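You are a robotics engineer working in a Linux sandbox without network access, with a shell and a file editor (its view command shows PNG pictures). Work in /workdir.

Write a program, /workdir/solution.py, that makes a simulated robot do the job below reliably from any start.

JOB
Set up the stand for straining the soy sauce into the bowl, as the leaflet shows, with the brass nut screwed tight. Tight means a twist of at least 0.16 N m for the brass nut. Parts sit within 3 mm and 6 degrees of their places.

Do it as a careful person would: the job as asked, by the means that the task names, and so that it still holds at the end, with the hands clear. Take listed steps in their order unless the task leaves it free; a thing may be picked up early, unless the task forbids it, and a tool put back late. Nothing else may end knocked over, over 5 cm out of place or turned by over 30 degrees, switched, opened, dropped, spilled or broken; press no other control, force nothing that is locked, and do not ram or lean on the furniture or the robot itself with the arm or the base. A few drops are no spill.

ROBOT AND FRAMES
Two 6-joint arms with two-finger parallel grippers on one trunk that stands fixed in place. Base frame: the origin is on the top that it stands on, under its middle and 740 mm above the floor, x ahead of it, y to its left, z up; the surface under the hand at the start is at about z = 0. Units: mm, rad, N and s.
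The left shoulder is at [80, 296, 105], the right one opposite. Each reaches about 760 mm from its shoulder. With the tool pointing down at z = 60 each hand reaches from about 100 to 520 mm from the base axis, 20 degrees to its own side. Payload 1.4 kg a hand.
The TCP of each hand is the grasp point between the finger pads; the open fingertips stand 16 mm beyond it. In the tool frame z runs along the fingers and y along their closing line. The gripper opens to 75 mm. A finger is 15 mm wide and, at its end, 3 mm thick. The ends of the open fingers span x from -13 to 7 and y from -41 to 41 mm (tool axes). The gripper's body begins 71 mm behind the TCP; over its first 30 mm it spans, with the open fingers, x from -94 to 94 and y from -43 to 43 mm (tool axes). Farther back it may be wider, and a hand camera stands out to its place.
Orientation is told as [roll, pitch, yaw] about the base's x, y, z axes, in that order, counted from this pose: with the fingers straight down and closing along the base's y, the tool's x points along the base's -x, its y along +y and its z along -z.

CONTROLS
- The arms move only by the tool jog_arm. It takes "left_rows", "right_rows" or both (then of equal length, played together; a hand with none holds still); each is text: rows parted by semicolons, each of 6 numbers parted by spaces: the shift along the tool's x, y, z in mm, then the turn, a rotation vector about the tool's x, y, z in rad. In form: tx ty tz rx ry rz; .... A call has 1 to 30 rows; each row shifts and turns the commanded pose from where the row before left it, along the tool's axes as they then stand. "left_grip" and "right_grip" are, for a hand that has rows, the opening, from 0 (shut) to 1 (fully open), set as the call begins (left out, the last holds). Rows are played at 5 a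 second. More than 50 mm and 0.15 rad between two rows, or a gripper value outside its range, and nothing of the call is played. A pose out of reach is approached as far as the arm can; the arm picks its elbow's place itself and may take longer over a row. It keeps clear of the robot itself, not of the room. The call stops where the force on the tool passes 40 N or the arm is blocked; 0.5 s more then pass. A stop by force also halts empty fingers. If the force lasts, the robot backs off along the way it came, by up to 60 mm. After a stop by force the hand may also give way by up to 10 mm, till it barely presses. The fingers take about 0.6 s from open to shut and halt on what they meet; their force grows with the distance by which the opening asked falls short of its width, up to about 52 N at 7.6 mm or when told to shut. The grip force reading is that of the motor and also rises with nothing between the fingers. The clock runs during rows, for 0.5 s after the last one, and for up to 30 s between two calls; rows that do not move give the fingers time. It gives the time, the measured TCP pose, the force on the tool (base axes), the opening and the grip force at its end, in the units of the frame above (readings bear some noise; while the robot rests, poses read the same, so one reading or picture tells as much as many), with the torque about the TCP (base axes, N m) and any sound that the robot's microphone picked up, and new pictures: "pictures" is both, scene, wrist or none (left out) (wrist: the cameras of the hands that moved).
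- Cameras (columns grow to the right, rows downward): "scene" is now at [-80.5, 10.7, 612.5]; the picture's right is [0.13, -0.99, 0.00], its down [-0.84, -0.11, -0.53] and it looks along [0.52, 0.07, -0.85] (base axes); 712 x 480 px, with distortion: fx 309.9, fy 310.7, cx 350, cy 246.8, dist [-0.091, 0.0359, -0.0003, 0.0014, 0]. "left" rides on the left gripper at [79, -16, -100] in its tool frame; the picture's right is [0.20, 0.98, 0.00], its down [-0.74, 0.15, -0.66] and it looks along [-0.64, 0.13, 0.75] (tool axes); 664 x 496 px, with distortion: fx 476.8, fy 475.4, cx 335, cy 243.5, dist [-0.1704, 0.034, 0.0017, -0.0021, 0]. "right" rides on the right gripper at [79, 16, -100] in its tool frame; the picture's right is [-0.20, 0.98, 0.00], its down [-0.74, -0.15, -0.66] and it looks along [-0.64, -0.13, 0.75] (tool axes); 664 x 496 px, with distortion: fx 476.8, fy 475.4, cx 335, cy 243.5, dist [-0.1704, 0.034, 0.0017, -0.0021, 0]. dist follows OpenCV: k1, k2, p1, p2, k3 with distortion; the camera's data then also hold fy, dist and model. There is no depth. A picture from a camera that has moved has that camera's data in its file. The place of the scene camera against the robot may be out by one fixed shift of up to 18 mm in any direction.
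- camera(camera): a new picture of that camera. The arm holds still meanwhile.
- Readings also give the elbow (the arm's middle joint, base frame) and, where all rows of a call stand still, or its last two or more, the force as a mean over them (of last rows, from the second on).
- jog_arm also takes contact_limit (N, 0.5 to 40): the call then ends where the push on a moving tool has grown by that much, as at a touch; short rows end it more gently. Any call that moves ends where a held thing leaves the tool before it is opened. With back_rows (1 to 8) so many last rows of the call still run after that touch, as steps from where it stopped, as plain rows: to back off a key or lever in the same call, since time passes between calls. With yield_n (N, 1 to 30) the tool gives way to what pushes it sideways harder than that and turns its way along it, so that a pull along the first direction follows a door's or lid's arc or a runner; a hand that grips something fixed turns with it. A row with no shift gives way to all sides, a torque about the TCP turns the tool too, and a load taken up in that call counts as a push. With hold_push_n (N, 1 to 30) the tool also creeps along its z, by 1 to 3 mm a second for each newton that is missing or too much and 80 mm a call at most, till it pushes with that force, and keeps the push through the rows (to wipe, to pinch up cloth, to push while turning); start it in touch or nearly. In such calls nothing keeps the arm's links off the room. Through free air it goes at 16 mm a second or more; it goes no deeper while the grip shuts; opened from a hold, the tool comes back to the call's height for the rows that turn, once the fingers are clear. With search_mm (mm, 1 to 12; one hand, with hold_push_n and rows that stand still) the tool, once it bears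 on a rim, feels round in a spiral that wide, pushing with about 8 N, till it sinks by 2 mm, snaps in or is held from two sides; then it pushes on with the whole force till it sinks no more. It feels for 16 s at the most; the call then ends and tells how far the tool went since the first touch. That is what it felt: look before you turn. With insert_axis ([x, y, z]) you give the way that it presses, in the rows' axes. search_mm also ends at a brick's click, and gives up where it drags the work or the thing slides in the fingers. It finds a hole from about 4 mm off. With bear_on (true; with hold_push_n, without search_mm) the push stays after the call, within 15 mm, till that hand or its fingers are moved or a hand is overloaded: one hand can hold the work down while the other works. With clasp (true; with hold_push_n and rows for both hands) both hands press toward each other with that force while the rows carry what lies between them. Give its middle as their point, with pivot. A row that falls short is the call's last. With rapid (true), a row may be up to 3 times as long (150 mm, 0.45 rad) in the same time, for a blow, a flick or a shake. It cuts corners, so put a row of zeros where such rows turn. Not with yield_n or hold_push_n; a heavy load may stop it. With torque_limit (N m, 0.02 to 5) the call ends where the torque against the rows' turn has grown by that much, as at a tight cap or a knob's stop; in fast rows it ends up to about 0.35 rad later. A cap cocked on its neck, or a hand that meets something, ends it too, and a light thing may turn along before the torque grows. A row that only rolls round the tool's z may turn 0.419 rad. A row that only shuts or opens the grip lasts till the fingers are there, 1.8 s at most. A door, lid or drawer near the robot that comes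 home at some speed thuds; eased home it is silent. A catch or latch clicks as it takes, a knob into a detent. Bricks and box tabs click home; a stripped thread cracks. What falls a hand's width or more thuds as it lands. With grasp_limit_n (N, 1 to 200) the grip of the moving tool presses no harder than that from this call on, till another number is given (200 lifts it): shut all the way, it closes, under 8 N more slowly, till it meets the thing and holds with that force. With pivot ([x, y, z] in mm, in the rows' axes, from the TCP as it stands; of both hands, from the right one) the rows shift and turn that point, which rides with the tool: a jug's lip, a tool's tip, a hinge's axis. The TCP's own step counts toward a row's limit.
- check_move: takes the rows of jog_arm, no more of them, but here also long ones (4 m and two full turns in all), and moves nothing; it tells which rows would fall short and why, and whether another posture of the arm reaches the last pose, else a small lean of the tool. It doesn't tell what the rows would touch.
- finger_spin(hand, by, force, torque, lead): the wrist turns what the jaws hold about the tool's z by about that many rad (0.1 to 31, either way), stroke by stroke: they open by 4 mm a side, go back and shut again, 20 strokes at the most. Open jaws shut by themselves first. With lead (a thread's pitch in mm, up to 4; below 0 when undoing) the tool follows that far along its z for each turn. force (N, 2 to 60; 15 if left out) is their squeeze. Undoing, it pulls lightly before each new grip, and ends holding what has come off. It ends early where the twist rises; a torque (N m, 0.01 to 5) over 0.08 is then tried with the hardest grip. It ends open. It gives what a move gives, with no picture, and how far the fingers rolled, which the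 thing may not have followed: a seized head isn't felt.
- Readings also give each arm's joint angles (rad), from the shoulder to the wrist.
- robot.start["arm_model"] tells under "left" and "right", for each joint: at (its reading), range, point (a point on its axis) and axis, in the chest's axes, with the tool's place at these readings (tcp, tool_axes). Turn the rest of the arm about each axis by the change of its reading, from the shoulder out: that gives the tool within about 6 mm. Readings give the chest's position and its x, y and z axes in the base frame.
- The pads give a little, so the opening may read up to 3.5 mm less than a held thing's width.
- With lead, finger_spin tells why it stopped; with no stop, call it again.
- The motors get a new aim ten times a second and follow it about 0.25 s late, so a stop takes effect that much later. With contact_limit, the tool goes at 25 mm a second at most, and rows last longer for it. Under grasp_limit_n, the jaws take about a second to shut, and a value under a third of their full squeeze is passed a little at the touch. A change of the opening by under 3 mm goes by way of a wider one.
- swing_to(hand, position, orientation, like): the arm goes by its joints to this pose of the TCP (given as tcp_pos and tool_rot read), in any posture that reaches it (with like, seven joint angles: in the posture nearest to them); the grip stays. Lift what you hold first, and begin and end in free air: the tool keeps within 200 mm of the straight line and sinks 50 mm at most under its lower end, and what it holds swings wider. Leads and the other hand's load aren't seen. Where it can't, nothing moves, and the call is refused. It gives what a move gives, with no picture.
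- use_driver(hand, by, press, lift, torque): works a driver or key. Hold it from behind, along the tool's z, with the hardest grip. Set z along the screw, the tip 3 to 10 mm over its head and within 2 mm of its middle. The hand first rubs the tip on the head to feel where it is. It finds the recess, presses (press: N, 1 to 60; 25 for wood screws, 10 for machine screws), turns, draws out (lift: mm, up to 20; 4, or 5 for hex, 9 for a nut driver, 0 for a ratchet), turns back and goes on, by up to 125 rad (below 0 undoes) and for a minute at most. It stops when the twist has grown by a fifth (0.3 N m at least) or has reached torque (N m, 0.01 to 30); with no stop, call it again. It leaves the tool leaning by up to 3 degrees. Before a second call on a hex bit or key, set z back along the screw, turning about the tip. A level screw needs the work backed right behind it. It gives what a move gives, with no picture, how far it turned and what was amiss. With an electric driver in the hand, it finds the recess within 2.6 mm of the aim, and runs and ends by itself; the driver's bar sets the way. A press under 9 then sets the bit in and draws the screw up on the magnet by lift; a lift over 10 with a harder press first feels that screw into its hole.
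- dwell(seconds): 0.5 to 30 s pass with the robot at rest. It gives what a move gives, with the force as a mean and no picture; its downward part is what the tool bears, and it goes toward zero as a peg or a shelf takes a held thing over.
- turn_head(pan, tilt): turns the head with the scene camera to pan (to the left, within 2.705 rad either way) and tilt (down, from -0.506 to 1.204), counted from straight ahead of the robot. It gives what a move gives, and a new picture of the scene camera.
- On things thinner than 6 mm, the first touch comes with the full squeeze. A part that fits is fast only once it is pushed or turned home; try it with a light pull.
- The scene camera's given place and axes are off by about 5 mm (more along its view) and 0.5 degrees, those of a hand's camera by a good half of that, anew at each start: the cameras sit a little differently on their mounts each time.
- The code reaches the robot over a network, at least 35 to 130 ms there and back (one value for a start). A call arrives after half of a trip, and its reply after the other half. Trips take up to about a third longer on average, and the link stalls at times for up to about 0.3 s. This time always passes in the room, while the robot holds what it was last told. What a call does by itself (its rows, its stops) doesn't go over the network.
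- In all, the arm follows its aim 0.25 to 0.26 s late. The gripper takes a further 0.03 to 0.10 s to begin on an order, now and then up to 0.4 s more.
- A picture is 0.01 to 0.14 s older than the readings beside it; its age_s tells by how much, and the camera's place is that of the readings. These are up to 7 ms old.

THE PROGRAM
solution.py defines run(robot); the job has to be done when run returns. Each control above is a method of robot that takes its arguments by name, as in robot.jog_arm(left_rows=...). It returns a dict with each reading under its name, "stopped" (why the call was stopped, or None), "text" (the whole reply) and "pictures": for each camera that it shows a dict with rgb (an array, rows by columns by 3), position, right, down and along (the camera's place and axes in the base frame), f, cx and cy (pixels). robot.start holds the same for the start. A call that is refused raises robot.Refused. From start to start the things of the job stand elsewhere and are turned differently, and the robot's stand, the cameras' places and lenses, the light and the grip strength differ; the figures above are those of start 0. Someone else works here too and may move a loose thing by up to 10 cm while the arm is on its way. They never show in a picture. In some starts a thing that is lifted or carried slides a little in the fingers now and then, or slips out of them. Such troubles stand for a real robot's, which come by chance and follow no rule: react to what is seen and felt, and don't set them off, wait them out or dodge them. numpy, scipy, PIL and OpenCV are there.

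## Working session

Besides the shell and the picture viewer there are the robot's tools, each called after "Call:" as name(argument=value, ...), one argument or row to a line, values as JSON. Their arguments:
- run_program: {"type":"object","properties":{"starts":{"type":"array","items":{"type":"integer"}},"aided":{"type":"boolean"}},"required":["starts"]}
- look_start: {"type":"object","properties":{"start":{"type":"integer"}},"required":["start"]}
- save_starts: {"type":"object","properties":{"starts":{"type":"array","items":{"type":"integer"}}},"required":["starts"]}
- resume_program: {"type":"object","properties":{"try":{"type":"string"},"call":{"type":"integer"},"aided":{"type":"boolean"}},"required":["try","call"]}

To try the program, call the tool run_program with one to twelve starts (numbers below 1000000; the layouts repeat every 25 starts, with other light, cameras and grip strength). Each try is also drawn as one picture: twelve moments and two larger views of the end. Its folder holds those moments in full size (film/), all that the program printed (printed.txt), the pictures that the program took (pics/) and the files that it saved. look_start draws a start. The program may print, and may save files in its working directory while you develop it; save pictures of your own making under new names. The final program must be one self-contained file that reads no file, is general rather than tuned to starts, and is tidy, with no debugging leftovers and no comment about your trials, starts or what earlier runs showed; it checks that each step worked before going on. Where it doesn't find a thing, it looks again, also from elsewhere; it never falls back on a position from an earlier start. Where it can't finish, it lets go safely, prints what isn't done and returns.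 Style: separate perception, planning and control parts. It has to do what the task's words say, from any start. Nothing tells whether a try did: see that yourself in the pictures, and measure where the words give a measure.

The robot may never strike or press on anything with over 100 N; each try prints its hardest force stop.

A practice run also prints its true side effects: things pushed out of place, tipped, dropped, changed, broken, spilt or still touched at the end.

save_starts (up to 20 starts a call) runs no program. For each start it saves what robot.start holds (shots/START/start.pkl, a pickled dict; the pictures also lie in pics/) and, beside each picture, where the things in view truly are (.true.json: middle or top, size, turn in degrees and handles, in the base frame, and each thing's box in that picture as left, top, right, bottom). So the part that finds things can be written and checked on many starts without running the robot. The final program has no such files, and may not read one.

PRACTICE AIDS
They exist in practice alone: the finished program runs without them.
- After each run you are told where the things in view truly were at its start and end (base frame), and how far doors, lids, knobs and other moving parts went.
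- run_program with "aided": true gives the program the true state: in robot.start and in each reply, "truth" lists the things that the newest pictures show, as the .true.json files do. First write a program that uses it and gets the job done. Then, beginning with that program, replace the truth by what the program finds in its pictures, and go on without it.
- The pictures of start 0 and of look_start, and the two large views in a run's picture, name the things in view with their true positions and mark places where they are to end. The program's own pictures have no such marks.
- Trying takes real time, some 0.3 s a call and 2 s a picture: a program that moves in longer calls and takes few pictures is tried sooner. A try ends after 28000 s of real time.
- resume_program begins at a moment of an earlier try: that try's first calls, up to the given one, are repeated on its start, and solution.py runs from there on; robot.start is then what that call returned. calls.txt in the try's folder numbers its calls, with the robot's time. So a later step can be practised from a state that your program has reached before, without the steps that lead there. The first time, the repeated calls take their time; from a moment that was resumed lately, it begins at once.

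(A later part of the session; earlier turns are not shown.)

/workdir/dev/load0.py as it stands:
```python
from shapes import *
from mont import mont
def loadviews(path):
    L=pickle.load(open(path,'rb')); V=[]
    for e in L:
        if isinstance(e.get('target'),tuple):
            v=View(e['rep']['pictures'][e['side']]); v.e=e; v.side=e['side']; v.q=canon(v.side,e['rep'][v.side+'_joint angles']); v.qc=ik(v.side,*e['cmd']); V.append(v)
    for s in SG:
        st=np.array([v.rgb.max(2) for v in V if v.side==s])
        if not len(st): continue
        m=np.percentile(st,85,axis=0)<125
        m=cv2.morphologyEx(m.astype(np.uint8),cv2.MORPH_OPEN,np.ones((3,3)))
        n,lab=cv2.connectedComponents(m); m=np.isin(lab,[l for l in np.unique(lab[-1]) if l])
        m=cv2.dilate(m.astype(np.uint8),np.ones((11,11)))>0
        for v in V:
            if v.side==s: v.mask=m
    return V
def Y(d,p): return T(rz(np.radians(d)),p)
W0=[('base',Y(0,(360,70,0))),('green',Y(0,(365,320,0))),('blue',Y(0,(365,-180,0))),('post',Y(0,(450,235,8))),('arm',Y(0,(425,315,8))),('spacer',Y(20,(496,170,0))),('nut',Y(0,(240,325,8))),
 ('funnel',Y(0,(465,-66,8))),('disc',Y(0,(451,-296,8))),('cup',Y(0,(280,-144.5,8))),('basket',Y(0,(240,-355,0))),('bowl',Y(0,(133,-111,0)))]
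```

```bash
cd /workdir; cat solution.py | head -120; cat dev/basic.py; cat dev/mont.py
```

```text
import numpy as np, cv2, pickle, time
from scipy.spatial.transform import Rotation as Rot
np.set_printoptions(precision=3,suppress=True,linewidth=170)
R0=np.diag([-1.,1,-1])
T0=np.array([[0,0,1.],[0,1,0],[-1,0,0]])
def rx(a): c,s=np.cos(a),np.sin(a); return np.array([[1,0,0],[0,c,-s],[0,s,c]])
def ry(a): c,s=np.cos(a),np.sin(a); return np.array([[c,0,s],[0,1,0],[-s,0,c]])
def rz(a): c,s=np.cos(a),np.sin(a); return np.array([[c,-s,0],[s,c,0],[0,0,1]])
def rpy2R(r): return Rot.from_euler('xyz',r).as_matrix()@R0
def R2rpy(R): return Rot.from_matrix(R@R0.T).as_euler('xyz')
def rv2R(v): return Rot.from_rotvec(v).as_matrix()
def R2rv(R): return Rot.from_matrix(R).as_rotvec()
SG={'left':1,'right':-1}
LO=np.array([-2.58,-1.535,0.035,-1.535,-1.535,-2.059]); HI=np.array([2.58,2.059,3.054,1.535,1.535,2.059])
def canon(side,q):
    s=SG[side]; return np.array([-s*q[0],q[1],q[3],q[4],s*(q[5]-np.pi/2),-s*q[6]])
def fk(side,a,full=False):
    p0=np.array([60,300*SG[side],105.]); R1=rz(a[0]); p1=p0+R1@[20,0,0]
    R2=R1@ry(a[1]); p2=p1+R2@[0,0,264]
    R3=R2@ry(a[2]-np.pi/2); p3=p2+R3@[245,0,60]
    R4=R3@ry(a[3]); p4=p3+R4@[74,0,0]
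    R5=R4@rz(a[4]); R6=R5@rx(a[5]); R=R6@T0
    p=p4+R@[44,0,166.3]
    if full: return p,R,[p0,p1,p2,p3,p4,p4],[R1[:,2],R1[:,1],R1[:,1],R1[:,1],R4[:,2],R5[:,0]]
    return p,R
def ik(side,p,R):
    w=np.asarray(p)-R@[44,0,166.3]-[60,300*SG[side],105]
    yaw=np.arctan2(w[1],w[0]); M=rz(-yaw)@R@T0.T
    b=np.arcsin(np.clip(M[1,0],-1,1)); pitch=np.arctan2(-M[2,0],M[0,0]); c=np.arctan2(-M[1,2],M[1,1])
    r=np.hypot(w[0],w[1])-20-74*np.cos(pitch); z=w[2]+74*np.sin(pitch)
    L1,L2=264,np.hypot(245,60); d=np.hypot(r,z)
    k=(d*d-L1*L1-L2*L2)/(2*L1*L2)
    if abs(k)>1: return None
    e=np.arccos(k); q2=np.arctan2(r,z)-np.arctan2(L2*np.sin(e),L1+L2*np.cos(e)); q4=e+np.arctan2(60,245)
    return np.array([yaw,q2,q4,pitch-(q2+q4-np.pi/2),b,c])
def margin(a): return -9 if a is None else min((a-LO).min(),(HI-a).min())
def tool(az,tilt,roll=0): return rz(az)@ry(-tilt)@R0@rz(roll)
LOG=[]
class Hand:
    def __init__(s,robot,side):
        s.r=robot; s.side=side; s.last=robot.start
        s.p,s.R=s.meas()
    def meas(s):
        return np.array(s.last[s.side+'_tcp_pos'],float),rpy2R(s.last[s.side+'_tool_rot'])
    def q(s): return canon(s.side,s.last[s.side+'_joint angles'])
    def play(s,poses,grip=None,**kw):
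        for i in range(0,len(poses),30):
            rows=[]
            for p,R in poses[i:i+30]:
                rows.append(np.r_[s.R.T@(p-s.p),R2rv(s.R.T@R)]); s.p,s.R=p,R
            a={s.side+'_rows':';'.join(' '.join(f'{v:.5f}' for v in r) for r in rows)}
            if grip is not None: a[s.side+'_grip']=grip
            k=dict(kw)
            if i+30<len(poses): k.pop('pictures',None)
            s.last=s.r.jog_arm(**a,**k)
        LOG.append(dict(side=s.side,cmd=(s.p,s.R),rep=s.last))
        return s.last
    def show(s):
        m,Rm=s.meas()
        print(s.side,'cmd',np.round(s.p,1),'err',np.round(m-s.p,1),'dq',np.round(1000*(s.q()-ik(s.side,s.p,s.R))),'F',s.last[s.side+'_force'],s.last['stopped'],'t',s.last['t'])
    def go(s,p,R=None,grip=None,step=30,hold=0,**kw):
        if R is None: R=s.R
        p=np.array(p,float); rv=R2rv(s.R.T@R)
        n=int(max(1,np.ceil(np.linalg.norm(p-s.p)/step),np.ceil(np.linalg.norm(rv)/0.12)))
        poses=[(s.p+(p-s.p)*k/n,s.R@rv2R(rv*k/n)) for k in range(1,n+1)]
        for P in poses: assert margin(ik(s.side,*P))>0,(P,ik(s.side,*P))
        s.play(poses+poses[-1:]*hold,grip,**kw); return s.last
    def goq(s,a,grip=None,hold=0,**kw):
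        a0=ik(s.side,s.p,s.R); assert margin(a)>0,a
        n=1
        while True:
            poses=[fk(s.side,a0+(a-a0)*k/n) for k in range(n+1)]
            if all(np.linalg.norm(A[0]-B[0])<35 and np.linalg.norm(R2rv(A[1].T@B[1]))<0.13 for A,B in zip(poses,poses[1:])): break
            n+=1
        s.play(poses[1:]+poses[-1:]*hold,grip,**kw); return s.last
    def goj(s,p,R,**kw): return s.goq(ik(s.side,np.array(p,float),R),**kw)
def dump(name='log.pkl'): pickle.dump(LOG,open(name,'wb'))
def camtool(start,side):
    p=start['pictures'][side]; R=rpy2R(start[side+'_tool_rot'])
    C=np.array([p['right'],p['down'],p['along']]).T
    U,_,Vt=np.linalg.svd(R.T@C)
    return R.T@(p['position']-np.array(start[side+'_tcp_pos'])),U@Vt
def lookat(ct,target,dist,az,el,roll,off=(0,-0.22)):
    d=np.array([np.cos(el)*np.cos(az),np.cos(el)*np.sin(az),-np.sin(el)])
    r=np.array([-np.sin(az),np.cos(az),0]); C=np.array([r,np.cross(d,r),d]).T@rz(roll)@rx(off[1])@ry(-off[0])
    pc=np.asarray(target)-dist*d; R=C@ct[1].T
    return pc-R@ct[0],R
HP=np.array([[0,41,16],[0,-41,16],[0,0,16],[0,60,-40],[0,-60,-40],[100,40,-90],[100,-40,-90],[-94,45,-80],[-94,-45,-80],[0,70,-80],[0,-70,-80],[110,0,-120],[-44,0,-160]])

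def run(robot):
    try: run2(robot)
    finally: dump()
def both(robot,H,tg,grip=None,**kw):
    a0={s:ik(s,H[s].p,H[s].R) for s in SG}; n=1
    while True:
        P={s:[fk(s,a0[s]+(tg[s]-a0[s])*k/n) for k in range(n+1)] for s in SG}
        if all(np.linalg.norm(A[0]-B[0])<45 and np.linalg.norm(R2rv(A[1].T@B[1]))<0.14 for s in SG for A,B in zip(P[s],P[s][1:])): break
        n+=1
    a={}
    for s in SG:
        Q=P[s]+P[s][-1:]*3
        a[s+'_rows']=';'.join(' '.join(f'{v:.5f}' for v in np.r_[A[1].T@(B[0]-A[0]),R2rv(A[1].T@B[1])]) for A,B in zip(Q,Q[1:]))
        H[s].p,H[s].R=Q[-1]
        if grip is not None: a[s+'_grip']=grip
    r=robot.jog_arm(**a,**kw); LOG.append(dict(rep=r,cmd={s:(H[s].p,H[s].R) for s in SG}))
    if r['stopped']: print(r['stopped'])
def run2(robot):
    LOG.append(dict(rep=robot.start))
    H={s:Hand(robot,s) for s in SG}
    both(robot,H,{s:H[s].q()-[0,.6,0,0,0,0] for s in SG})
    park={s:np.array([0,-.6,1.45,.7,0,0]) for s in SG}
    both(robot,H,park,pictures='wrist')
    both(robot,H,park,grip=0.3,pictures='wrist')
    for pan in (-.6,0,.6):
        LOG.append(dict(rep=robot.turn_head(pan=pan,tilt=1.0)))
import numpy as np, cv2, pickle, time
from scipy.spatial.transform import Rotation as Rot
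np.set_printoptions(precision=3,suppress=True,linewidth=170)
R0=np.diag([-1.,1,-1])
T0=np.array([[0,0,1.],[0,1,0],[-1,0,0]])
def rx(a): c,s=np.cos(a),np.sin(a); return np.array([[1,0,0],[0,c,-s],[0,s,c]])
def ry(a): c,s=np.cos(a),np.sin(a); return np.array([[c,0,s],[0,1,0],[-s,0,c]])
def rz(a): c,s=np.cos(a),np.sin(a); return np.array([[c,-s,0],[s,c,0],[0,0,1]])
def rpy2R(r): return Rot.from_euler('xyz',r).as_matrix()@R0
def R2rpy(R): return Rot.from_matrix(R@R0.T).as_euler('xyz')
def rv2R(v): return Rot.from_rotvec(v).as_matrix()
def R2rv(R): return Rot.from_matrix(R).as_rotvec()
SG={'left':1,'right':-1}
LO=np.array([-2.58,-1.535,0.035,-1.535,-1.535,-2.059]); HI=np.array([2.58,2.059,3.054,1.535,1.535,2.059])
def canon(side,q):
    s=SG[side]; return np.array([-s*q[0],q[1],q[3],q[4],s*(q[5]-np.pi/2),-s*q[6]])
def fk(side,a,full=False):
    p0=np.array([60,300*SG[side],105.]); R1=rz(a[0]); p1=p0+R1@[20,0,0]
    R2=R1@ry(a[1]); p2=p1+R2@[0,0,264]
    R3=R2@ry(a[2]-np.pi/2); p3=p2+R3@[245,0,60]
    R4=R3@ry(a[3]); p4=p3+R4@[74,0,0]
    R5=R4@rz(a[4]); R6=R5@rx(a[5]); R=R6@T0
    p=p4+R@[44,0,166.3]
    if full: return p,R,[p0,p1,p2,p3,p4,p4],[R1[:,2],R1[:,1],R1[:,1],R1[:,1],R4[:,2],R5[:,0]]
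    return p,R
def ik(side,p,R):
    w=np.asarray(p)-R@[44,0,166.3]-[60,300*SG[side],105]
    yaw=np.arctan2(w[1],w[0]); M=rz(-yaw)@R@T0.T
    b=np.arcsin(np.clip(M[1,0],-1,1)); pitch=np.arctan2(-M[2,0],M[0,0]); c=np.arctan2(-M[1,2],M[1,1])
    r=np.hypot(w[0],w[1])-20-74*np.cos(pitch); z=w[2]+74*np.sin(pitch)
    L1,L2=264,np.hypot(245,60); d=np.hypot(r,z)
    k=(d*d-L1*L1-L2*L2)/(2*L1*L2)
    if abs(k)>1: return None
    e=np.arccos(k); q2=np.arctan2(r,z)-np.arctan2(L2*np.sin(e),L1+L2*np.cos(e)); q4=e+np.arctan2(60,245)
    return np.array([yaw,q2,q4,pitch-(q2+q4-np.pi/2),b,c])
def margin(a): return -9 if a is None else min((a-LO).min(),(HI-a).min())
def tool(az,tilt,roll=0): return rz(az)@ry(-tilt)@R0@rz(roll)
LOG=[]
class Hand:
    def __init__(s,robot,side):
        s.r=robot; s.side=side; s.last=robot.start
        s.p,s.R=s.meas()
    def meas(s):
        return np.array(s.last[s.side+'_tcp_pos'],float),rpy2R(s.last[s.side+'_tool_rot'])
    def q(s): return canon(s.side,s.last[s.side+'_joint angles'])
    def play(s,poses,grip=None,**kw):
        for i in range(0,len(poses),30):
            rows=[]
            for p,R in poses[i:i+30]:
                rows.append(np.r_[s.R.T@(p-s.p),R2rv(s.R.T@R)]); s.p,s.R=p,R
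            a={s.side+'_rows':';'.join(' '.join(f'{v:.5f}' for v in r) for r in rows)}
            if grip is not None: a[s.side+'_grip']=grip
            k=dict(kw)
            if i+30<len(poses): k.pop('pictures',None)
            s.last=s.r.jog_arm(**a,**k)
        LOG.append(dict(side=s.side,cmd=(s.p,s.R),rep=s.last))
        return s.last
    def show(s):
        m,Rm=s.meas()
        print(s.side,'cmd',np.round(s.p,1),'err',np.round(m-s.p,1),'dq',np.round(1000*(s.q()-ik(s.side,s.p,s.R))),'F',s.last[s.side+'_force'],s.last['stopped'],'t',s.last['t'])
    def go(s,p,R=None,grip=None,step=30,hold=0,**kw):
        if R is None: R=s.R
        p=np.array(p,float); rv=R2rv(s.R.T@R)
        n=int(max(1,np.ceil(np.linalg.norm(p-s.p)/step),np.ceil(np.linalg.norm(rv)/0.12)))
        poses=[(s.p+(p-s.p)*k/n,s.R@rv2R(rv*k/n)) for k in range(1,n+1)]
        for P in poses: assert margin(ik(s.side,*P))>0,(P,ik(s.side,*P))
        s.play(poses+poses[-1:]*hold,grip,**kw); s.show(); return s.last
    def goq(s,a,grip=None,hold=0,**kw):
        a0=ik(s.side,s.p,s.R); assert margin(a)>0,a
        n=1
        while True:
            poses=[fk(s.side,a0+(a-a0)*k/n) for k in range(n+1)]
            if all(np.linalg.norm(A[0]-B[0])<35 and np.linalg.norm(R2rv(A[1].T@B[1]))<0.13 for A,B in zip(poses,poses[1:])): break
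            n+=1
        s.play(poses[1:]+poses[-1:]*hold,grip,**kw); s.show(); return s.last
    def goj(s,p,R,**kw): return s.goq(ik(s.side,np.array(p,float),R),**kw)
def dump(name='log.pkl'): pickle.dump(LOG,open(name,'wb'))
def camtool(start,side):
    p=start['pictures'][side]; R=rpy2R(start[side+'_tool_rot'])
    C=np.array([p['right'],p['down'],p['along']]).T
    U,_,Vt=np.linalg.svd(R.T@C)
    return R.T@(p['position']-np.array(start[side+'_tcp_pos'])),U@Vt
def lookat(ct,target,dist,az,el,roll,off=(0,-0.22)):
    d=np.array([np.cos(el)*np.cos(az),np.cos(el)*np.sin(az),-np.sin(el)])
    r=np.array([-np.sin(az),np.cos(az),0]); C=np.array([r,np.cross(d,r),d]).T@rz(roll)@rx(off[1])@ry(-off[0])
    pc=np.asarray(target)-dist*d; R=C@ct[1].T
    return pc-R@ct[0],R
HP=np.array([[0,41,16],[0,-41,16],[0,0,16],[0,60,-40],[0,-60,-40],[100,40,-90],[100,-40,-90],[-94,45,-80],[-94,-45,-80],[0,70,-80],[0,-70,-80],[110,0,-120],[-44,0,-160]])
import sys,cv2,numpy as np
def mont(files,out,cols=2,scale=1.0):
    ims=[cv2.imread(f) if isinstance(f,str) else f for f in files]
    ims=[cv2.resize(i,None,fx=scale,fy=scale,interpolation=cv2.INTER_AREA if scale<1 else cv2.INTER_CUBIC) for i in ims]
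    h=max(i.shape[0] for i in ims); w=max(i.shape[1] for i in ims)
    rows=(len(ims)+cols-1)//cols
    M=np.zeros((rows*h,cols*w,3),np.uint8)
    for k,i in enumerate(ims):
        M[k//cols*h:k//cols*h+i.shape[0],k%cols*w:k%cols*w+i.shape[1]]=i
    cv2.imwrite(out,M)
if __name__=='__main__':
    mont(sys.argv[4:],sys.argv[1],int(sys.argv[2]),float(sys.argv[3]))
```

View /workdir/start0/pics/000_scene.png

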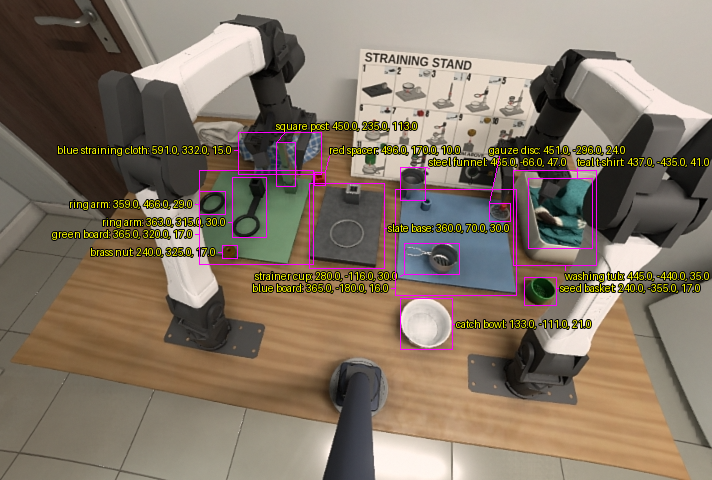

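```bash
cd /workdir; ls view | head -80; ls runs; ls runs/008_start0/pics | head -70; cat dev/err2.py | head -80
```

```text
a.png
b.png
c.png
m1.png
m2.png
002_start1
004_start0
005_start0
006_start0
007_start0
008_start0
009_start0
010_start0
011_start0
011_start1
011_start10
011_start11
011_start2
011_start3
011_start4
011_start5
011_start6
011_start7
011_start8
011_start9
012_start12
012_start13
012_start14
012_start15
012_start16
012_start18
012_start19
012_start20
012_start21
012_start22
012_start23
012_start24
000_left.json
000_left.png
000_right.json
000_right.png
000_scene.json
000_scene.png
007_scene.json
007_scene.png
008_scene.json
008_scene.png
009_scene.json
009_scene.png
010_scene.json
010_scene.png
011_scene.json
011_scene.png
012_left.json
012_left.png
014_left.json
014_left.png
018_left.json
018_left.png
019_left.json
019_left.png
021_left.json
021_left.png
024_left.json
024_left.png
025_left.json
025_left.png
027_left.json
027_left.png
028_left.json
028_left.png
031_left.json
031_left.png
033_left.json
033_left.png
034_left.json
034_left.png
037_left.json
037_left.png
040_left.json
040_left.png
041_left.json
041_left.png
044_left.json
044_left.png
046_left.json
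046_left.png
049_left.json
049_left.png
052_left.json
052_left.png
055_left.json
055_left.png
057_left.json
057_left.png
059_left.json
059_left.png
060_left.json
060_left.png
061_left.json
061_left.png
064_left.json
064_left.png
065_left.json
065_left.png
067_left.json
067_left.png
from ba import *
def chain(side,a):
    p0=np.array([60,300*SG[side],105.]); R1=rz(a[0]); p1=p0+R1@[20,0,0]
    R2=R1@ry(a[1]); p2=p1+R2@[0,0,264]
    R3=R2@ry(a[2]-np.pi/2); p3=p2+R3@[245,0,60]
    R4=R3@ry(a[3]); p4=p3+R4@[74,0,0]
    R5=R4@rz(a[4]); R6=R5@rx(a[5])
    P=[p0,p1,p2,p3,p4,p4]; R=[R1,R2,R3,R4,R5,R6]; A=[R1[:,2],R1[:,1],R1[:,1],R1[:,1],R4[:,2],R5[:,0]]
    com=[p0,p1+R2@[0,0,132],p2+R3@[122,0,55],p3+R4@[55,0,50],p4+R5@[35,0,0],p4+R6@[85,0,-5]]; m=[.1,1.47,.98,.47,.36,.6]
    Mo=[sum(np.cross(com[k]-P[j],[0,0,-9.81*m[k]]) for k in range(j,6))/1000 for j in range(6)]
    return P,R,A,Mo
def feats(v):
    P,R,A,Mo=chain(v.side,v.q); c=v.nom[:3,3]; Rc=v.nom[:3,:3]; F={}
    rot=lambda a,p: np.r_[Rc.T@np.cross(a,c-p),Rc.T@a]; tr=lambda a: np.r_[Rc.T@a,0,0,0]
    for k in range(3):
        F['bt',k]=tr(np.eye(3)[k]); F['br',k]=rot(np.eye(3)[k],P[0]); F['ct',k]=np.eye(6)[k]; F['cr',k]=np.eye(6)[3+k]
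    for j in range(6):
        s=rot(A[j],P[j]); tau=Mo[j]@A[j]
        F['off',j]=s; F['cmp',j]=s*tau; F['sg',j]=s*np.tanh(tau/0.05); F['lag',j]=s*np.clip((v.q-v.qc)[j]/0.012,-1,1)
        F['gain',j]=s*v.q[j]; F['sin',j]=s*np.sin(v.q[j]); F['cos',j]=s*np.cos(v.q[j]); F['sin2',j]=s*np.sin(2*v.q[j]); F['cos2',j]=s*np.cos(2*v.q[j])
        F['bend',j]=rot(Mo[j]-tau*A[j],P[j])
        for k in range(3): F['lr',j,k]=rot(R[j][:,k],P[j]); F['lt',j,k]=tr(R[j][:,k])
    return F
SD=dict(bt=3,br=.02,ct=2,cr=.005,off=.04,cmp=.01,sg=.005,lag=.005,gain=.01,sin=.01,cos=.01,sin2=.005,cos2=.005,bend=.005,lr=.01,lt=1)
def fitm(V,groups,show=False):
    Fs=[feats(v) for v in V]; keys=[k for k in Fs[0] if k[0] in groups]
    X=[np.array([F[k] for k in keys]).T for F in Fs]; y=[log6(inv(v.nom)@v.T) for v in V]
    Wt=[np.linalg.inv(v.cov+np.diag([.5]*3+[.002]*3)**2) for v in V]
    H=np.diag([SD[k[0]]**-2. for k in keys])+sum(x.T@w@x for x,w in zip(X,Wt)); b=sum(x.T@w@t for x,w,t in zip(X,Wt,y)); s=np.linalg.solve(H,b)
    loo=np.array([t-x@np.linalg.solve(H-x.T@w@x,b-x.T@w@t) for x,w,t in zip(X,Wt,y)])
    ev=-.5*(sum(t@w@t for t,w in zip(y,Wt))-b@s)-.5*np.linalg.slogdet(H)[1]-sum(np.log(SD[k[0]]) for k in keys)
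    print(' '.join(groups),'loo',np.median(abs(loo),0)*1.48*[1,1,1,1e3,1e3,1e3],'ev',round(ev,1))
    if show:
        for g in groups: print('   ',g,np.array([x for k,x in zip(keys,s) if k[0]==g])*(1 if g in('bt','ct','lt') else 1000))
if __name__=='__main__':
    np.set_printoptions(precision=1)
    V=loadviews('../runs/008_start0/log.pkl')
    Ts,W,D,C=pickle.load(open('ba1.pkl','rb'))
    for v,t,c in zip(V,Ts,C): v.T=t; v.cov=c
    for s in SG:
        U=[v for v in V if v.side==s]; b=['bt','br','ct','cr','off']
        fitm(U,b,True)
        for g in (['cmp'],['sg'],['lag'],['gain'],['sin','cos'],['sin2','cos2'],['bend'],['lr'],['lt']): fitm(U,b+g)
        fitm(U,list(SD),True)
```

```bash
cd /workdir; python3 dev/mont.py view/m1.png 3 0.75 runs/008_start0/pics/{012,019,027,034,044,052,060,065,067}_left.png; ls runs/008_start0/pics | grep png | tr '\n' ' '
```

```text
000_left.png 000_right.png 000_scene.png 007_scene.png 008_scene.png 009_scene.png 010_scene.png 011_scene.png 012_left.png 014_left.png 018_left.png 019_left.png 021_left.png 024_left.png 025_left.png 027_left.png 028_left.png 031_left.png 033_left.png 034_left.png 037_left.png 040_left.png 041_left.png 044_left.png 046_left.png 049_left.png 052_left.png 055_left.png 057_left.png 059_left.png 060_left.png 061_left.png 064_left.png 065_left.png 067_left.png 068_left.png 069_left.png 072_left.png 077_right.png 080_right.png 081_right.png 084_right.png 086_right.png 089_right.png 091_right.png 094_right.png 095_right.png 098_right.png 100_right.png 101_right.png 104_right.png 106_right.png 109_right.png 111_right.png 114_right.png 115_right.png 116_right.png 119_right.png 121_right.png 124_right.png 126_right.png 129_right.png 133_left.png 133_scene.png 134_left.png 134_scene.png 135_left.png 135_scene.png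 
```

View /workdir/view/m1.png

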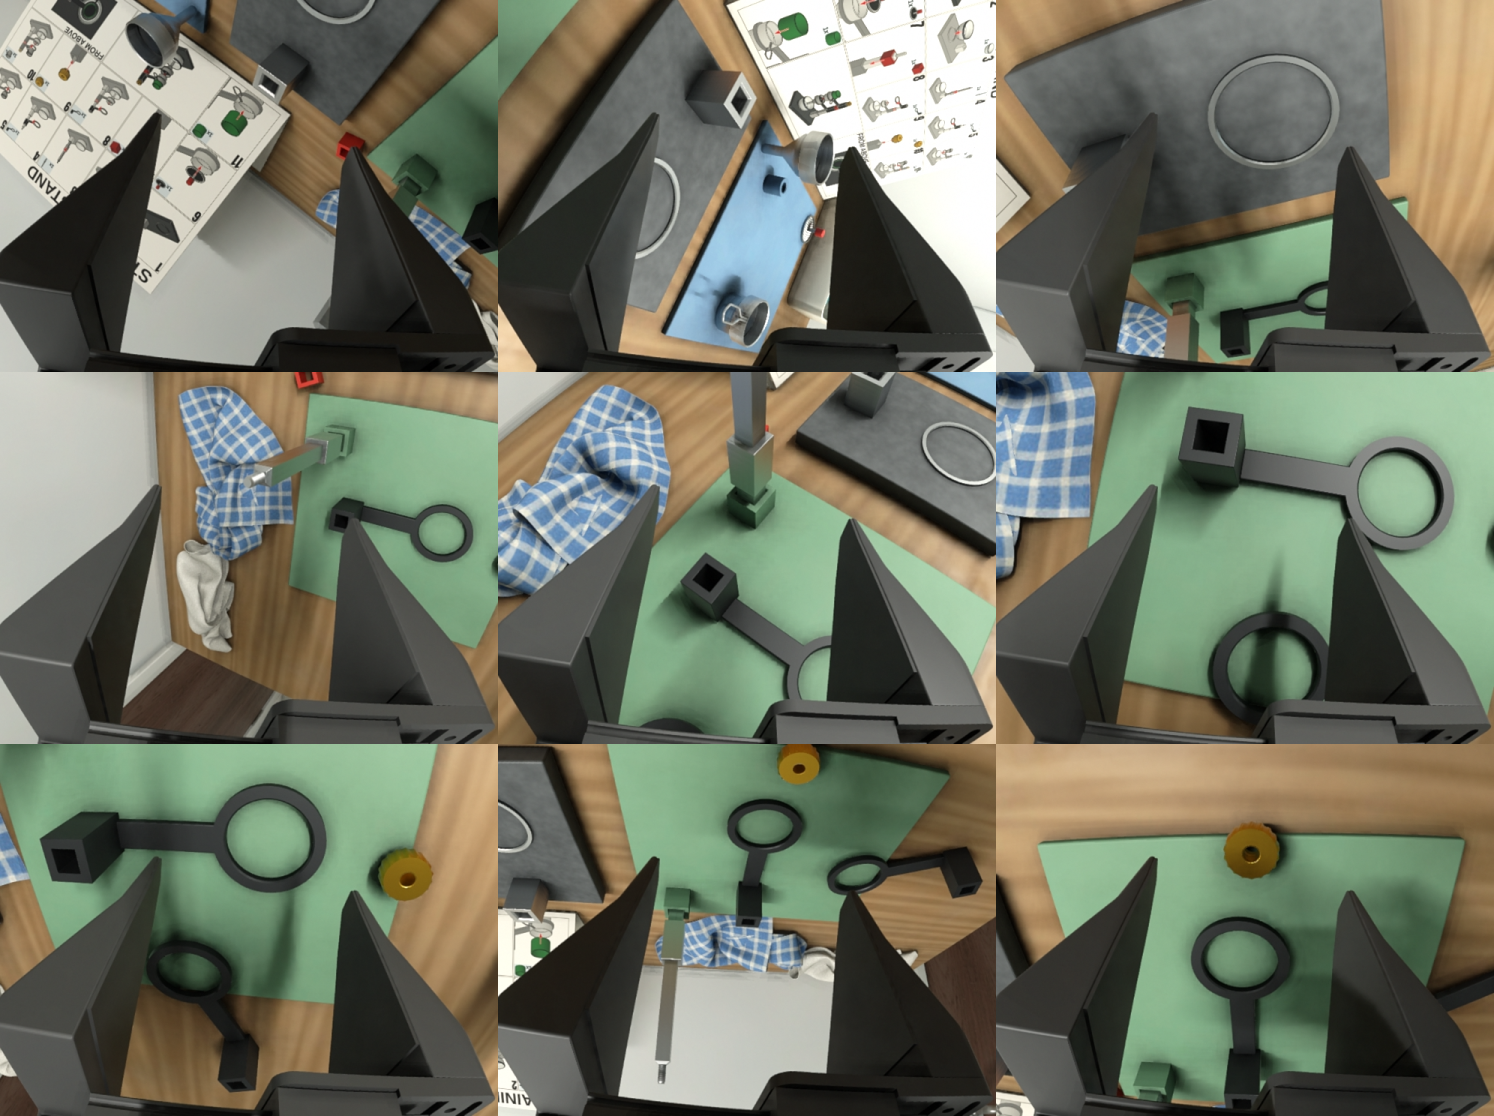

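```bash
cd /workdir/dev; python3 err2.py; cat ba.py | head -60; cat fing.py | head -70
```

```text
bt br ct cr off loo [0.6 1.1 1.  3.1 4.2 6.3] ev -279.3
    bt [-13.8  -1.5   0.1]
    br [ 4.6  1.2 -0.3]
    ct [-2.2  1.5 -1.7]
    cr [-0.5 -0.4  3. ]
    off [ -1.2  -4.2  -4.7 -54.7  -0.8  44. ]
bt br ct cr off cmp loo [0.7 0.8 0.9 3.1 3.8 5. ] ev -222.1
bt br ct cr off sg loo [0.6 0.9 1.  2.8 3.9 5.1] ev -233.4
bt br ct cr off lag loo [0.6 0.8 0.7 2.5 2.6 2. ] ev -170.3
bt br ct cr off gain loo [0.7 0.9 1.  3.5 4.2 4.4] ev -216.7
bt br ct cr off sin cos loo [0.7 0.8 1.  3.3 4.  4.7] ev -217.1
bt br ct cr off sin2 cos2 loo [0.7 0.7 1.  3.5 4.4 6.4] ev -245.7
bt br ct cr off bend loo [0.6 0.9 0.9 3.3 3.4 5.4] ev -240.7
bt br ct cr off lr loo [0.5 1.  1.1 3.4 4.9 5.5] ev -286.5
bt br ct cr off lt loo [0.6 1.  1.  3.1 4.1 6.3] ev -269.1
bt br ct cr off cmp sg lag gain sin cos sin2 cos2 bend lr lt loo [0.5 0.4 0.6 1.  2.  1.7] ev -173.1
    bt [-13.2  -1.9   1.6]
    br [ 1.3 -6.4  0.1]
    ct [-1.8  0.6 -0.5]
    cr [-0.6 -0.7  2.1]
    off [  0.3  -1.  -11.2 -55.4  -1.   40.3]
    cmp [ 0.   0.5  1.1  6.6  2.5 -0.3]
    sg [ 0.  -0.  -0.2  1.7  1.2 -1.5]
    lag [4.2 0.7 0.6 1.  2.9 2.8]
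    gain [-0.3  3.7  1.9 -2.2 -3.3  0.4]
    sin [ 0.5  2.  -0.5 -0.3 -1.9 -1.6]
    cos [-0.6 -0.7 -2.  -2.3  0.3  0.2]
    sin2 [ 1.2 -1.3  0.3  0.8  0.7  0. ]
    cos2 [-0.3 -0.4 -0.2 -1.6  0.8  0.2]
    bend [ 0.3 -0.3 -2.2  0.4  0.2  0.7]
    lr [-0.6 -0.4  0.  -0.5 -0.1 -2.1 -0.1 -0.7  0.4 -1.3 -3.5  0.7  2.5  2.2 -0.1  2.5  0.5  0.9]
    lt [-0.2  0.1  0.2  0.   0.1  0.3  0.3  0.1 -0.   0.4  0.1 -0.4 -0.2 -0.3 -0.4 -0.2 -0.4  0.1]
bt br ct cr off loo [1.2 2.3 1.5 9.1 9.9 6.4] ev -528.8
    bt [2.  3.1 0.7]
    br [ -7.1 -14.4   2. ]
    ct [ 0.4  1.1 -1.2]
    cr [-1.7  2.8  1.7]
    off [  7.9   2.8  23.3 -16.2 -44.5   2.8]
bt br ct cr off cmp loo [1.4 2.1 1.1 8.  7.2 3.7] ev -429.3
bt br ct cr off sg loo [1.3 2.4 1.4 8.  5.1 4.2] ev -441.6
bt br ct cr off lag loo [1.4 2.4 0.9 7.  6.4 5.6] ev -415.8
bt br ct cr off gain loo [1.5 2.  1.1 8.9 9.3 3.7] ev -437.1
bt br ct cr off sin cos loo [1.7 1.8 1.  8.5 9.2 3.1] ev -391.5
bt br ct cr off sin2 cos2 loo [1.5 1.8 1.3 6.8 7.5 5. ] ev -383.3
bt br ct cr off bend loo [1.4 2.3 1.1 8.8 7.9 4.2] ev -460.8
bt br ct cr off lr loo [1.5 2.3 1.4 9.5 9.8 6.8] ev -515.3
bt br ct cr off lt loo [ 1.6  2.4  1.2  9.4 10.4  6.7] ev -509.9
bt br ct cr off cmp sg lag gain sin cos sin2 cos2 bend lr lt loo [1.2 2.2 1.1 7.6 6.9 5.2] ev -327.6
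    bt [0.1 1.7 0.7]
    br [  2.6 -17.6   0.2]
    ct [ 0.3  0.3 -0.3]
    cr [-0.4  1.   0.5]
    off [  0.7   2.1   0.5 -27.5 -47.9   4.8]
    cmp [ 0.   5.5  1.7 10.8  5.3  1. ]
    sg [0.  0.  0.  0.6 2.2 5. ]
    lag [4.3 0.7 0.1 2.1 0.2 0.9]
    gain [-0.5 -3.3 12.3  6.4 -6.3  1.4]
    sin [-0.1 -3.1 -7.9  9.5 -4.2 -4.2]
    cos [ 2.5 -2.4 -4.5  0.7  3.2 -2. ]
    sin2 [-1.7 -1.4  7.4  7.4  0.3  0.2]
    cos2 [ 1.4 -2.4  5.3 -1.   6.   1.6]
    bend [-3.5 -3.  -3.8 -5.4 -4.3 -2.7]
    lr [ 3.2 -0.   0.  -4.7  0.1  8.1 -6.8  0.  -2.3  0.5 -1.7 -1.4  0.3 -3.6 -3.   0.3 -2.   2.5]
    lt [ 0.6  0.2  0.1  0.   0.2  0.2  1.7  0.2  0.3  1.5  0.2  0.2 -0.1  0.9  0.2 -0.1  0.1  0.1]
from load0 import *
def gather(v,B,step=6):
    C=inv(v.T); out=[]
    for i,(m,M) in enumerate(B):
        e,t=visible(v,m,C@M,[(a,C@b) for j,(a,b) in enumerate(B) if j!=i],step); out.append((e,t))
    return out
def worldpts(B,S):
    P,Dd=zip(*[(app(M,m.points(*s)[0]),m.points(*s)[1]@M[:3,:3].T) for (m,M),s in zip(B,S)]); return np.vstack(P),np.vstack(Dd)
PR=np.diag(1/np.array([8,8,8,.05,.05,.05])**2)
def refine(v,P,Dw,Tc,sigs=(6,6,4,4,3,2,2,1.5,1,1)):
    for sg in sigs:
        C=inv(Tc); X=app(C,P); ok=v.inside(X); X=X[ok]; u,n=v.normals(X,Dw[ok]@C[:3,:3].T)
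        if len(X)<10: return Tc,0
        off,st=v.edges(u,n,int(2.5*sg+2)); J=jac_cam(v,X,n); x=np.zeros(6); e0=log6(C@v.nom)
        for it in range(3):
            r,w=soft(off,st,J@x,sg); w=w/(sg*3)**2
            x=np.linalg.solve(J.T@(J*w[:,None])+PR,J.T@(w*r)-PR@e0)
        Tc=inv(exp6(x)@C)
    return Tc,soft(off,st,J@x,1.2)[1].sum()
def locate(v,B):
    S=gather(v,B); P,Dw=worldpts(B,S); C=inv(v.T); u,n=v.normals(app(C,P),Dw@C[:3,:3].T); best=[]
    for s in shifts(v,u,n,60,4):
        best.append(refine(v,P,Dw,v.T@T(rv2R([s[1]/v.f[0],-s[0]/v.f[0],0]))))
    v.T=max(best,key=lambda b:b[1])[0]
    P,Dw=worldpts(B,gather(v,B)); v.T,sc=refine(v,P,Dw,v.T,(3,2,1.5,1,1)); return sc/len(P)
def bundle(V,W,D,sigs,fixed=('base',),freeD=None):
    names=[n for n,_ in W]; poses=[M for _,M in W]; keys=[k for k in D if k not in('bl','bw','bdw')] if freeD is None else freeD
    Dst=dict(D)
    for sg in sigs:
        ms={n:Mesh(build(n,D)) for n in set(names)}; B=[(ms[n],M) for n,M in zip(names,poses)]
        dV={n:{} for n in ms}
        for n in ms:
            for j,k in enumerate(keys):
                d=np.vstack([p[0] for p in build(n,{**D,k:D[k]+1e-3})])-ms[n].V
                if np.abs(d).max()>0: dV[n][j]=d*1e3
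        nd=len(keys); no=len(B); N=nd+6*no+6*len(V); data=[]
        for iv,v in enumerate(V):
            C=inv(v.T)
            for io,((m,M),(e,t)) in enumerate(zip(B,gather(v,B,4))):
                if len(e)<3: continue
                P,Dd=m.points(e,t); CM=C@M; X=app(CM,P); u,n=v.normals(X,Dd@CM[:3,:3].T); Jc=jac_cam(v,X,n); g=Jc[:,:3]@CM[:3,:3]
                dv=dV[names[io]]; a,b=m.E[e].T
                Jd=[((d[a]*(1-t[:,None])+d[b]*t[:,None])*g).sum(1) for d in dv.values()]
                J=np.column_stack(Jd+[g,np.cross(P,g),Jc]); idx=np.r_[list(dv),nd+6*io+np.arange(6),nd+6*no+6*iv+np.arange(6)].astype(int)
                data.append((J,idx,*v.edges(u,n,int(2.5*sg+2))))
        pw=np.r_[np.ones(nd)/3**2,np.concatenate([[1e6]*6 if n in fixed else [.1,.1,1e2 if n in('green','blue','spacer','basket','bowl') else 1,1e6,1e6,100] for n in names]),np.tile(np.diag(PR),len(V))]
        e0=np.r_[[D[k]-Dst[k] for k in keys],np.zeros(6*no),np.concatenate([log6(inv(v.T)@v.nom) for v in V])]
        x=np.zeros(N)
        for it in range(4):
            H=np.diag(pw); b=-pw*e0; tot=cnt=0
            for J,idx,off,st in data:
                r,w=soft(off,st,J@x[idx],sg); tot+=w.sum(); cnt+=len(w); w=w/(sg*2)**2
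                H[np.ix_(idx,idx)]+=J.T@(J*w[:,None]); b[idx]+=J.T@(w*r)
            x=np.linalg.solve(H,b)
        for j,k in enumerate(keys): D[k]+=x[j]
        poses=[M@exp6(x[nd+6*i:nd+6*i+6]) for i,M in enumerate(poses)]
        Cv=np.linalg.inv(H)
        for i,v in enumerate(V):
            o=nd+6*no+6*i; v.T=inv(exp6(x[o:o+6])@inv(v.T)); v.cov=Cv[o:o+6,o:o+6]
        print(sg,tot/cnt,flush=True)
from vis import *
from mont import mont
import glob
# sections: z, xf, xb, yi_front, yi_back, yo
S0=np.array([[16,5.5,-5,0,0,2.2],[13,7,-8.5,0,0,3],[0,7,-19,0,0,5],[-12,7.3,-31,0.3,0,6.8],[-25,7.5,-46,1,0.5,12],[-38,7.6,-65,1.6,1,17.5],[-50,7.8,-92,2.3,2,22.5],[-62,8,-94,2.5,2,23.5]],float)
def loft(S,sg,w):
    V=np.array([[(xf,yf,z),(xf,yo,z),(xb,yo,z),(xb,yb,z)] for z,xf,xb,yf,yb,yo in S]).reshape(-1,3)
    F=[(0,1,2),(0,2,3)]; n=len(S)
    for i in range(n-1):
        for k in range(4):
            a,b=4*i+k,4*i+(k+1)%4; F+=[(a,a+4,b+4),(a,b+4,b)]
    e=4*n-4; F+=[(e,e+2,e+1),(e,e+3,e+2)]; F=np.array(F)
    V[:,1]=sg*(V[:,1]+w/2)
    return V,F if sg>0 else F[:,::-1]
def hand(S,w): return Mesh([loft(S,1,w),loft(S,-1,w)])
def mount(side):
    s=SG[side]; R=np.array([[.202*s,.979,0],[-.74,.151*s,-.655],[-.641,.133*s,.756]]).T; U,_,Vt=np.linalg.svd(R); return T(U@Vt,(79,-16*s,-100))
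if __name__=='__main__':
    G=[]; nom={s:[] for s in SG}
    for f in sorted(glob.glob('../runs/01[12]_start*/log.pkl')):
        L=pickle.load(open(f,'rb'))
        for s in SG:
            g=[]
            for e in L[2:4]:
                r=e['rep']; v=View(r['pictures'][s]); v.w=r[s+'_gripper_width']; del v.img
                v.img=np.sqrt(cv2.GaussianBlur(v.rgb.astype(np.float32),(0,0),0.7)+8)*16 ; v.img=v.img.astype(np.float16); g.append(v)
                nom[s].append(log6(inv(mount(s))@inv(T(rpy2R(r[s+'_tool_rot']),r[s+'_tcp_pos']))@v.nom))
            G.append([s,g,np.zeros(6)])
    for s in SG: print(s,np.mean(nom[s],0),np.std(nom[s],0))
    NM={s:mount(s)@exp6(np.mean(nom[s],0)) for s in SG}
    for s in SG: print(repr(np.round(NM[s],4)),Rot.from_matrix(NM[s][:3,:3]).as_rotvec().round(4).tolist())
    print([round(g[1][0].w,1) for g in G[:8]],[round(g[1][1].w,1) for g in G[:8]])
    S=S0.copy(); free=[(i,j) for i in range(len(S)) for j in range(6) if not(j==0 and i not in(0,1,3,6))]
    sd=np.array([.2 if (i,j)==(0,0) else [2,1.5,6,1,1,2][j] for i,j in free]); nd=len(free)
    for sg in (8,6,4,3,2,2,1.5,1,1):
        H=np.diag(1/sd**2); b=-np.array([S[k]-S0[k] for k in free])/sd**2; loc=[]; tot=cnt=0
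        base=hand(S,0); dV=[]
        for k in free:
            S2=S.copy(); S2[k]+=1; dV.append(np.vstack([loft(S2,1,0)[0],loft(S2,-1,0)[0]])-base.V)
        dV=np.array(dV); P6=np.diag(1/np.array([2,2,2,.005,.005,.005])**2)
        for g in G:
            s,vs,x=g; C=inv(NM[s]@exp6(x)); Js=[];rs=[];ws=[]
            for v in vs:
                keep=v.img; v.img=keep.astype(np.float32)
                m=hand(S,v.w); e,t=visible(v,m,C,(),4); fr=m.front(inv(C)[:3,3])[m.adj[e]]; k=fr[:,0]!=fr[:,1]; e,t=e[k],t[k]
                P,D=m.points(e,t); X=app(C,P); u,n=v.normals(X,D@C[:3,:3].T); k=u[:,1]<405; e,t,X,u,n=e[k],t[k],X[k],u[k],n[k]
                off,st=v.edges(u,n,int(2.5*sg+2)); st=st*(st>.7); r,w=soft(off,st,np.zeros(len(u)),sg); Jc=jac_cam(v,X,n); gr=Jc[:,:3]@C[:3,:3]
                a,c=m.E[e].T; Jd=((dV[:,a]*(1-t[:,None])+dV[:,c]*t[:,None])*gr).sum(2).T
                Js.append(np.c_[Jd,-Jc]); rs.append(r); ws.append(w); v.img=keep
            J,r,w=np.vstack(Js),np.concatenate(rs),np.concatenate(ws); tot+=(w*r*r).sum(); cnt+=w.sum(); w=w/(2*sg)**2
            A=J.T@(J*w[:,None]); c=J.T@(w*r); A[nd:,nd:]+=P6; c[nd:]-=P6@x; Ai=np.linalg.inv(A[nd:,nd:])
            H+=A[:nd,:nd]-A[:nd,nd:]@Ai@A[nd:,:nd]; b+=c[:nd]-A[:nd,nd:]@Ai@c[nd:]; loc.append((Ai,A[nd:,:nd],c[nd:]))
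        d=np.linalg.solve(H,b)
        for k,x in zip(free,d): S[k]+=x
        for g,(Ai,B,c) in zip(G,loc): g[2]=g[2]+Ai@(c-B@d)
        print(sg,np.sqrt(tot/cnt),cnt/96,flush=True)
    print(np.round(S,1).tolist())
    for s in SG: X=np.array([g[2] for g in G if g[0]==s])*[1,1,1,1e3,1e3,1e3]; print(s,X.mean(0),X.std(0))
    pickle.dump((S,NM),open('fing.pkl','wb'))
    ims=[]
    for s,vs,x in G[:2]:
        for v in vs: v.T=NM[s]@exp6(x); v.rgb=(255*(v.rgb/255)**.6).astype(np.uint8); ims.append(draw(v,[(hand(S,v.w),np.eye(4))],1.3))
    mont(ims,'../view/m1.png',2)
```

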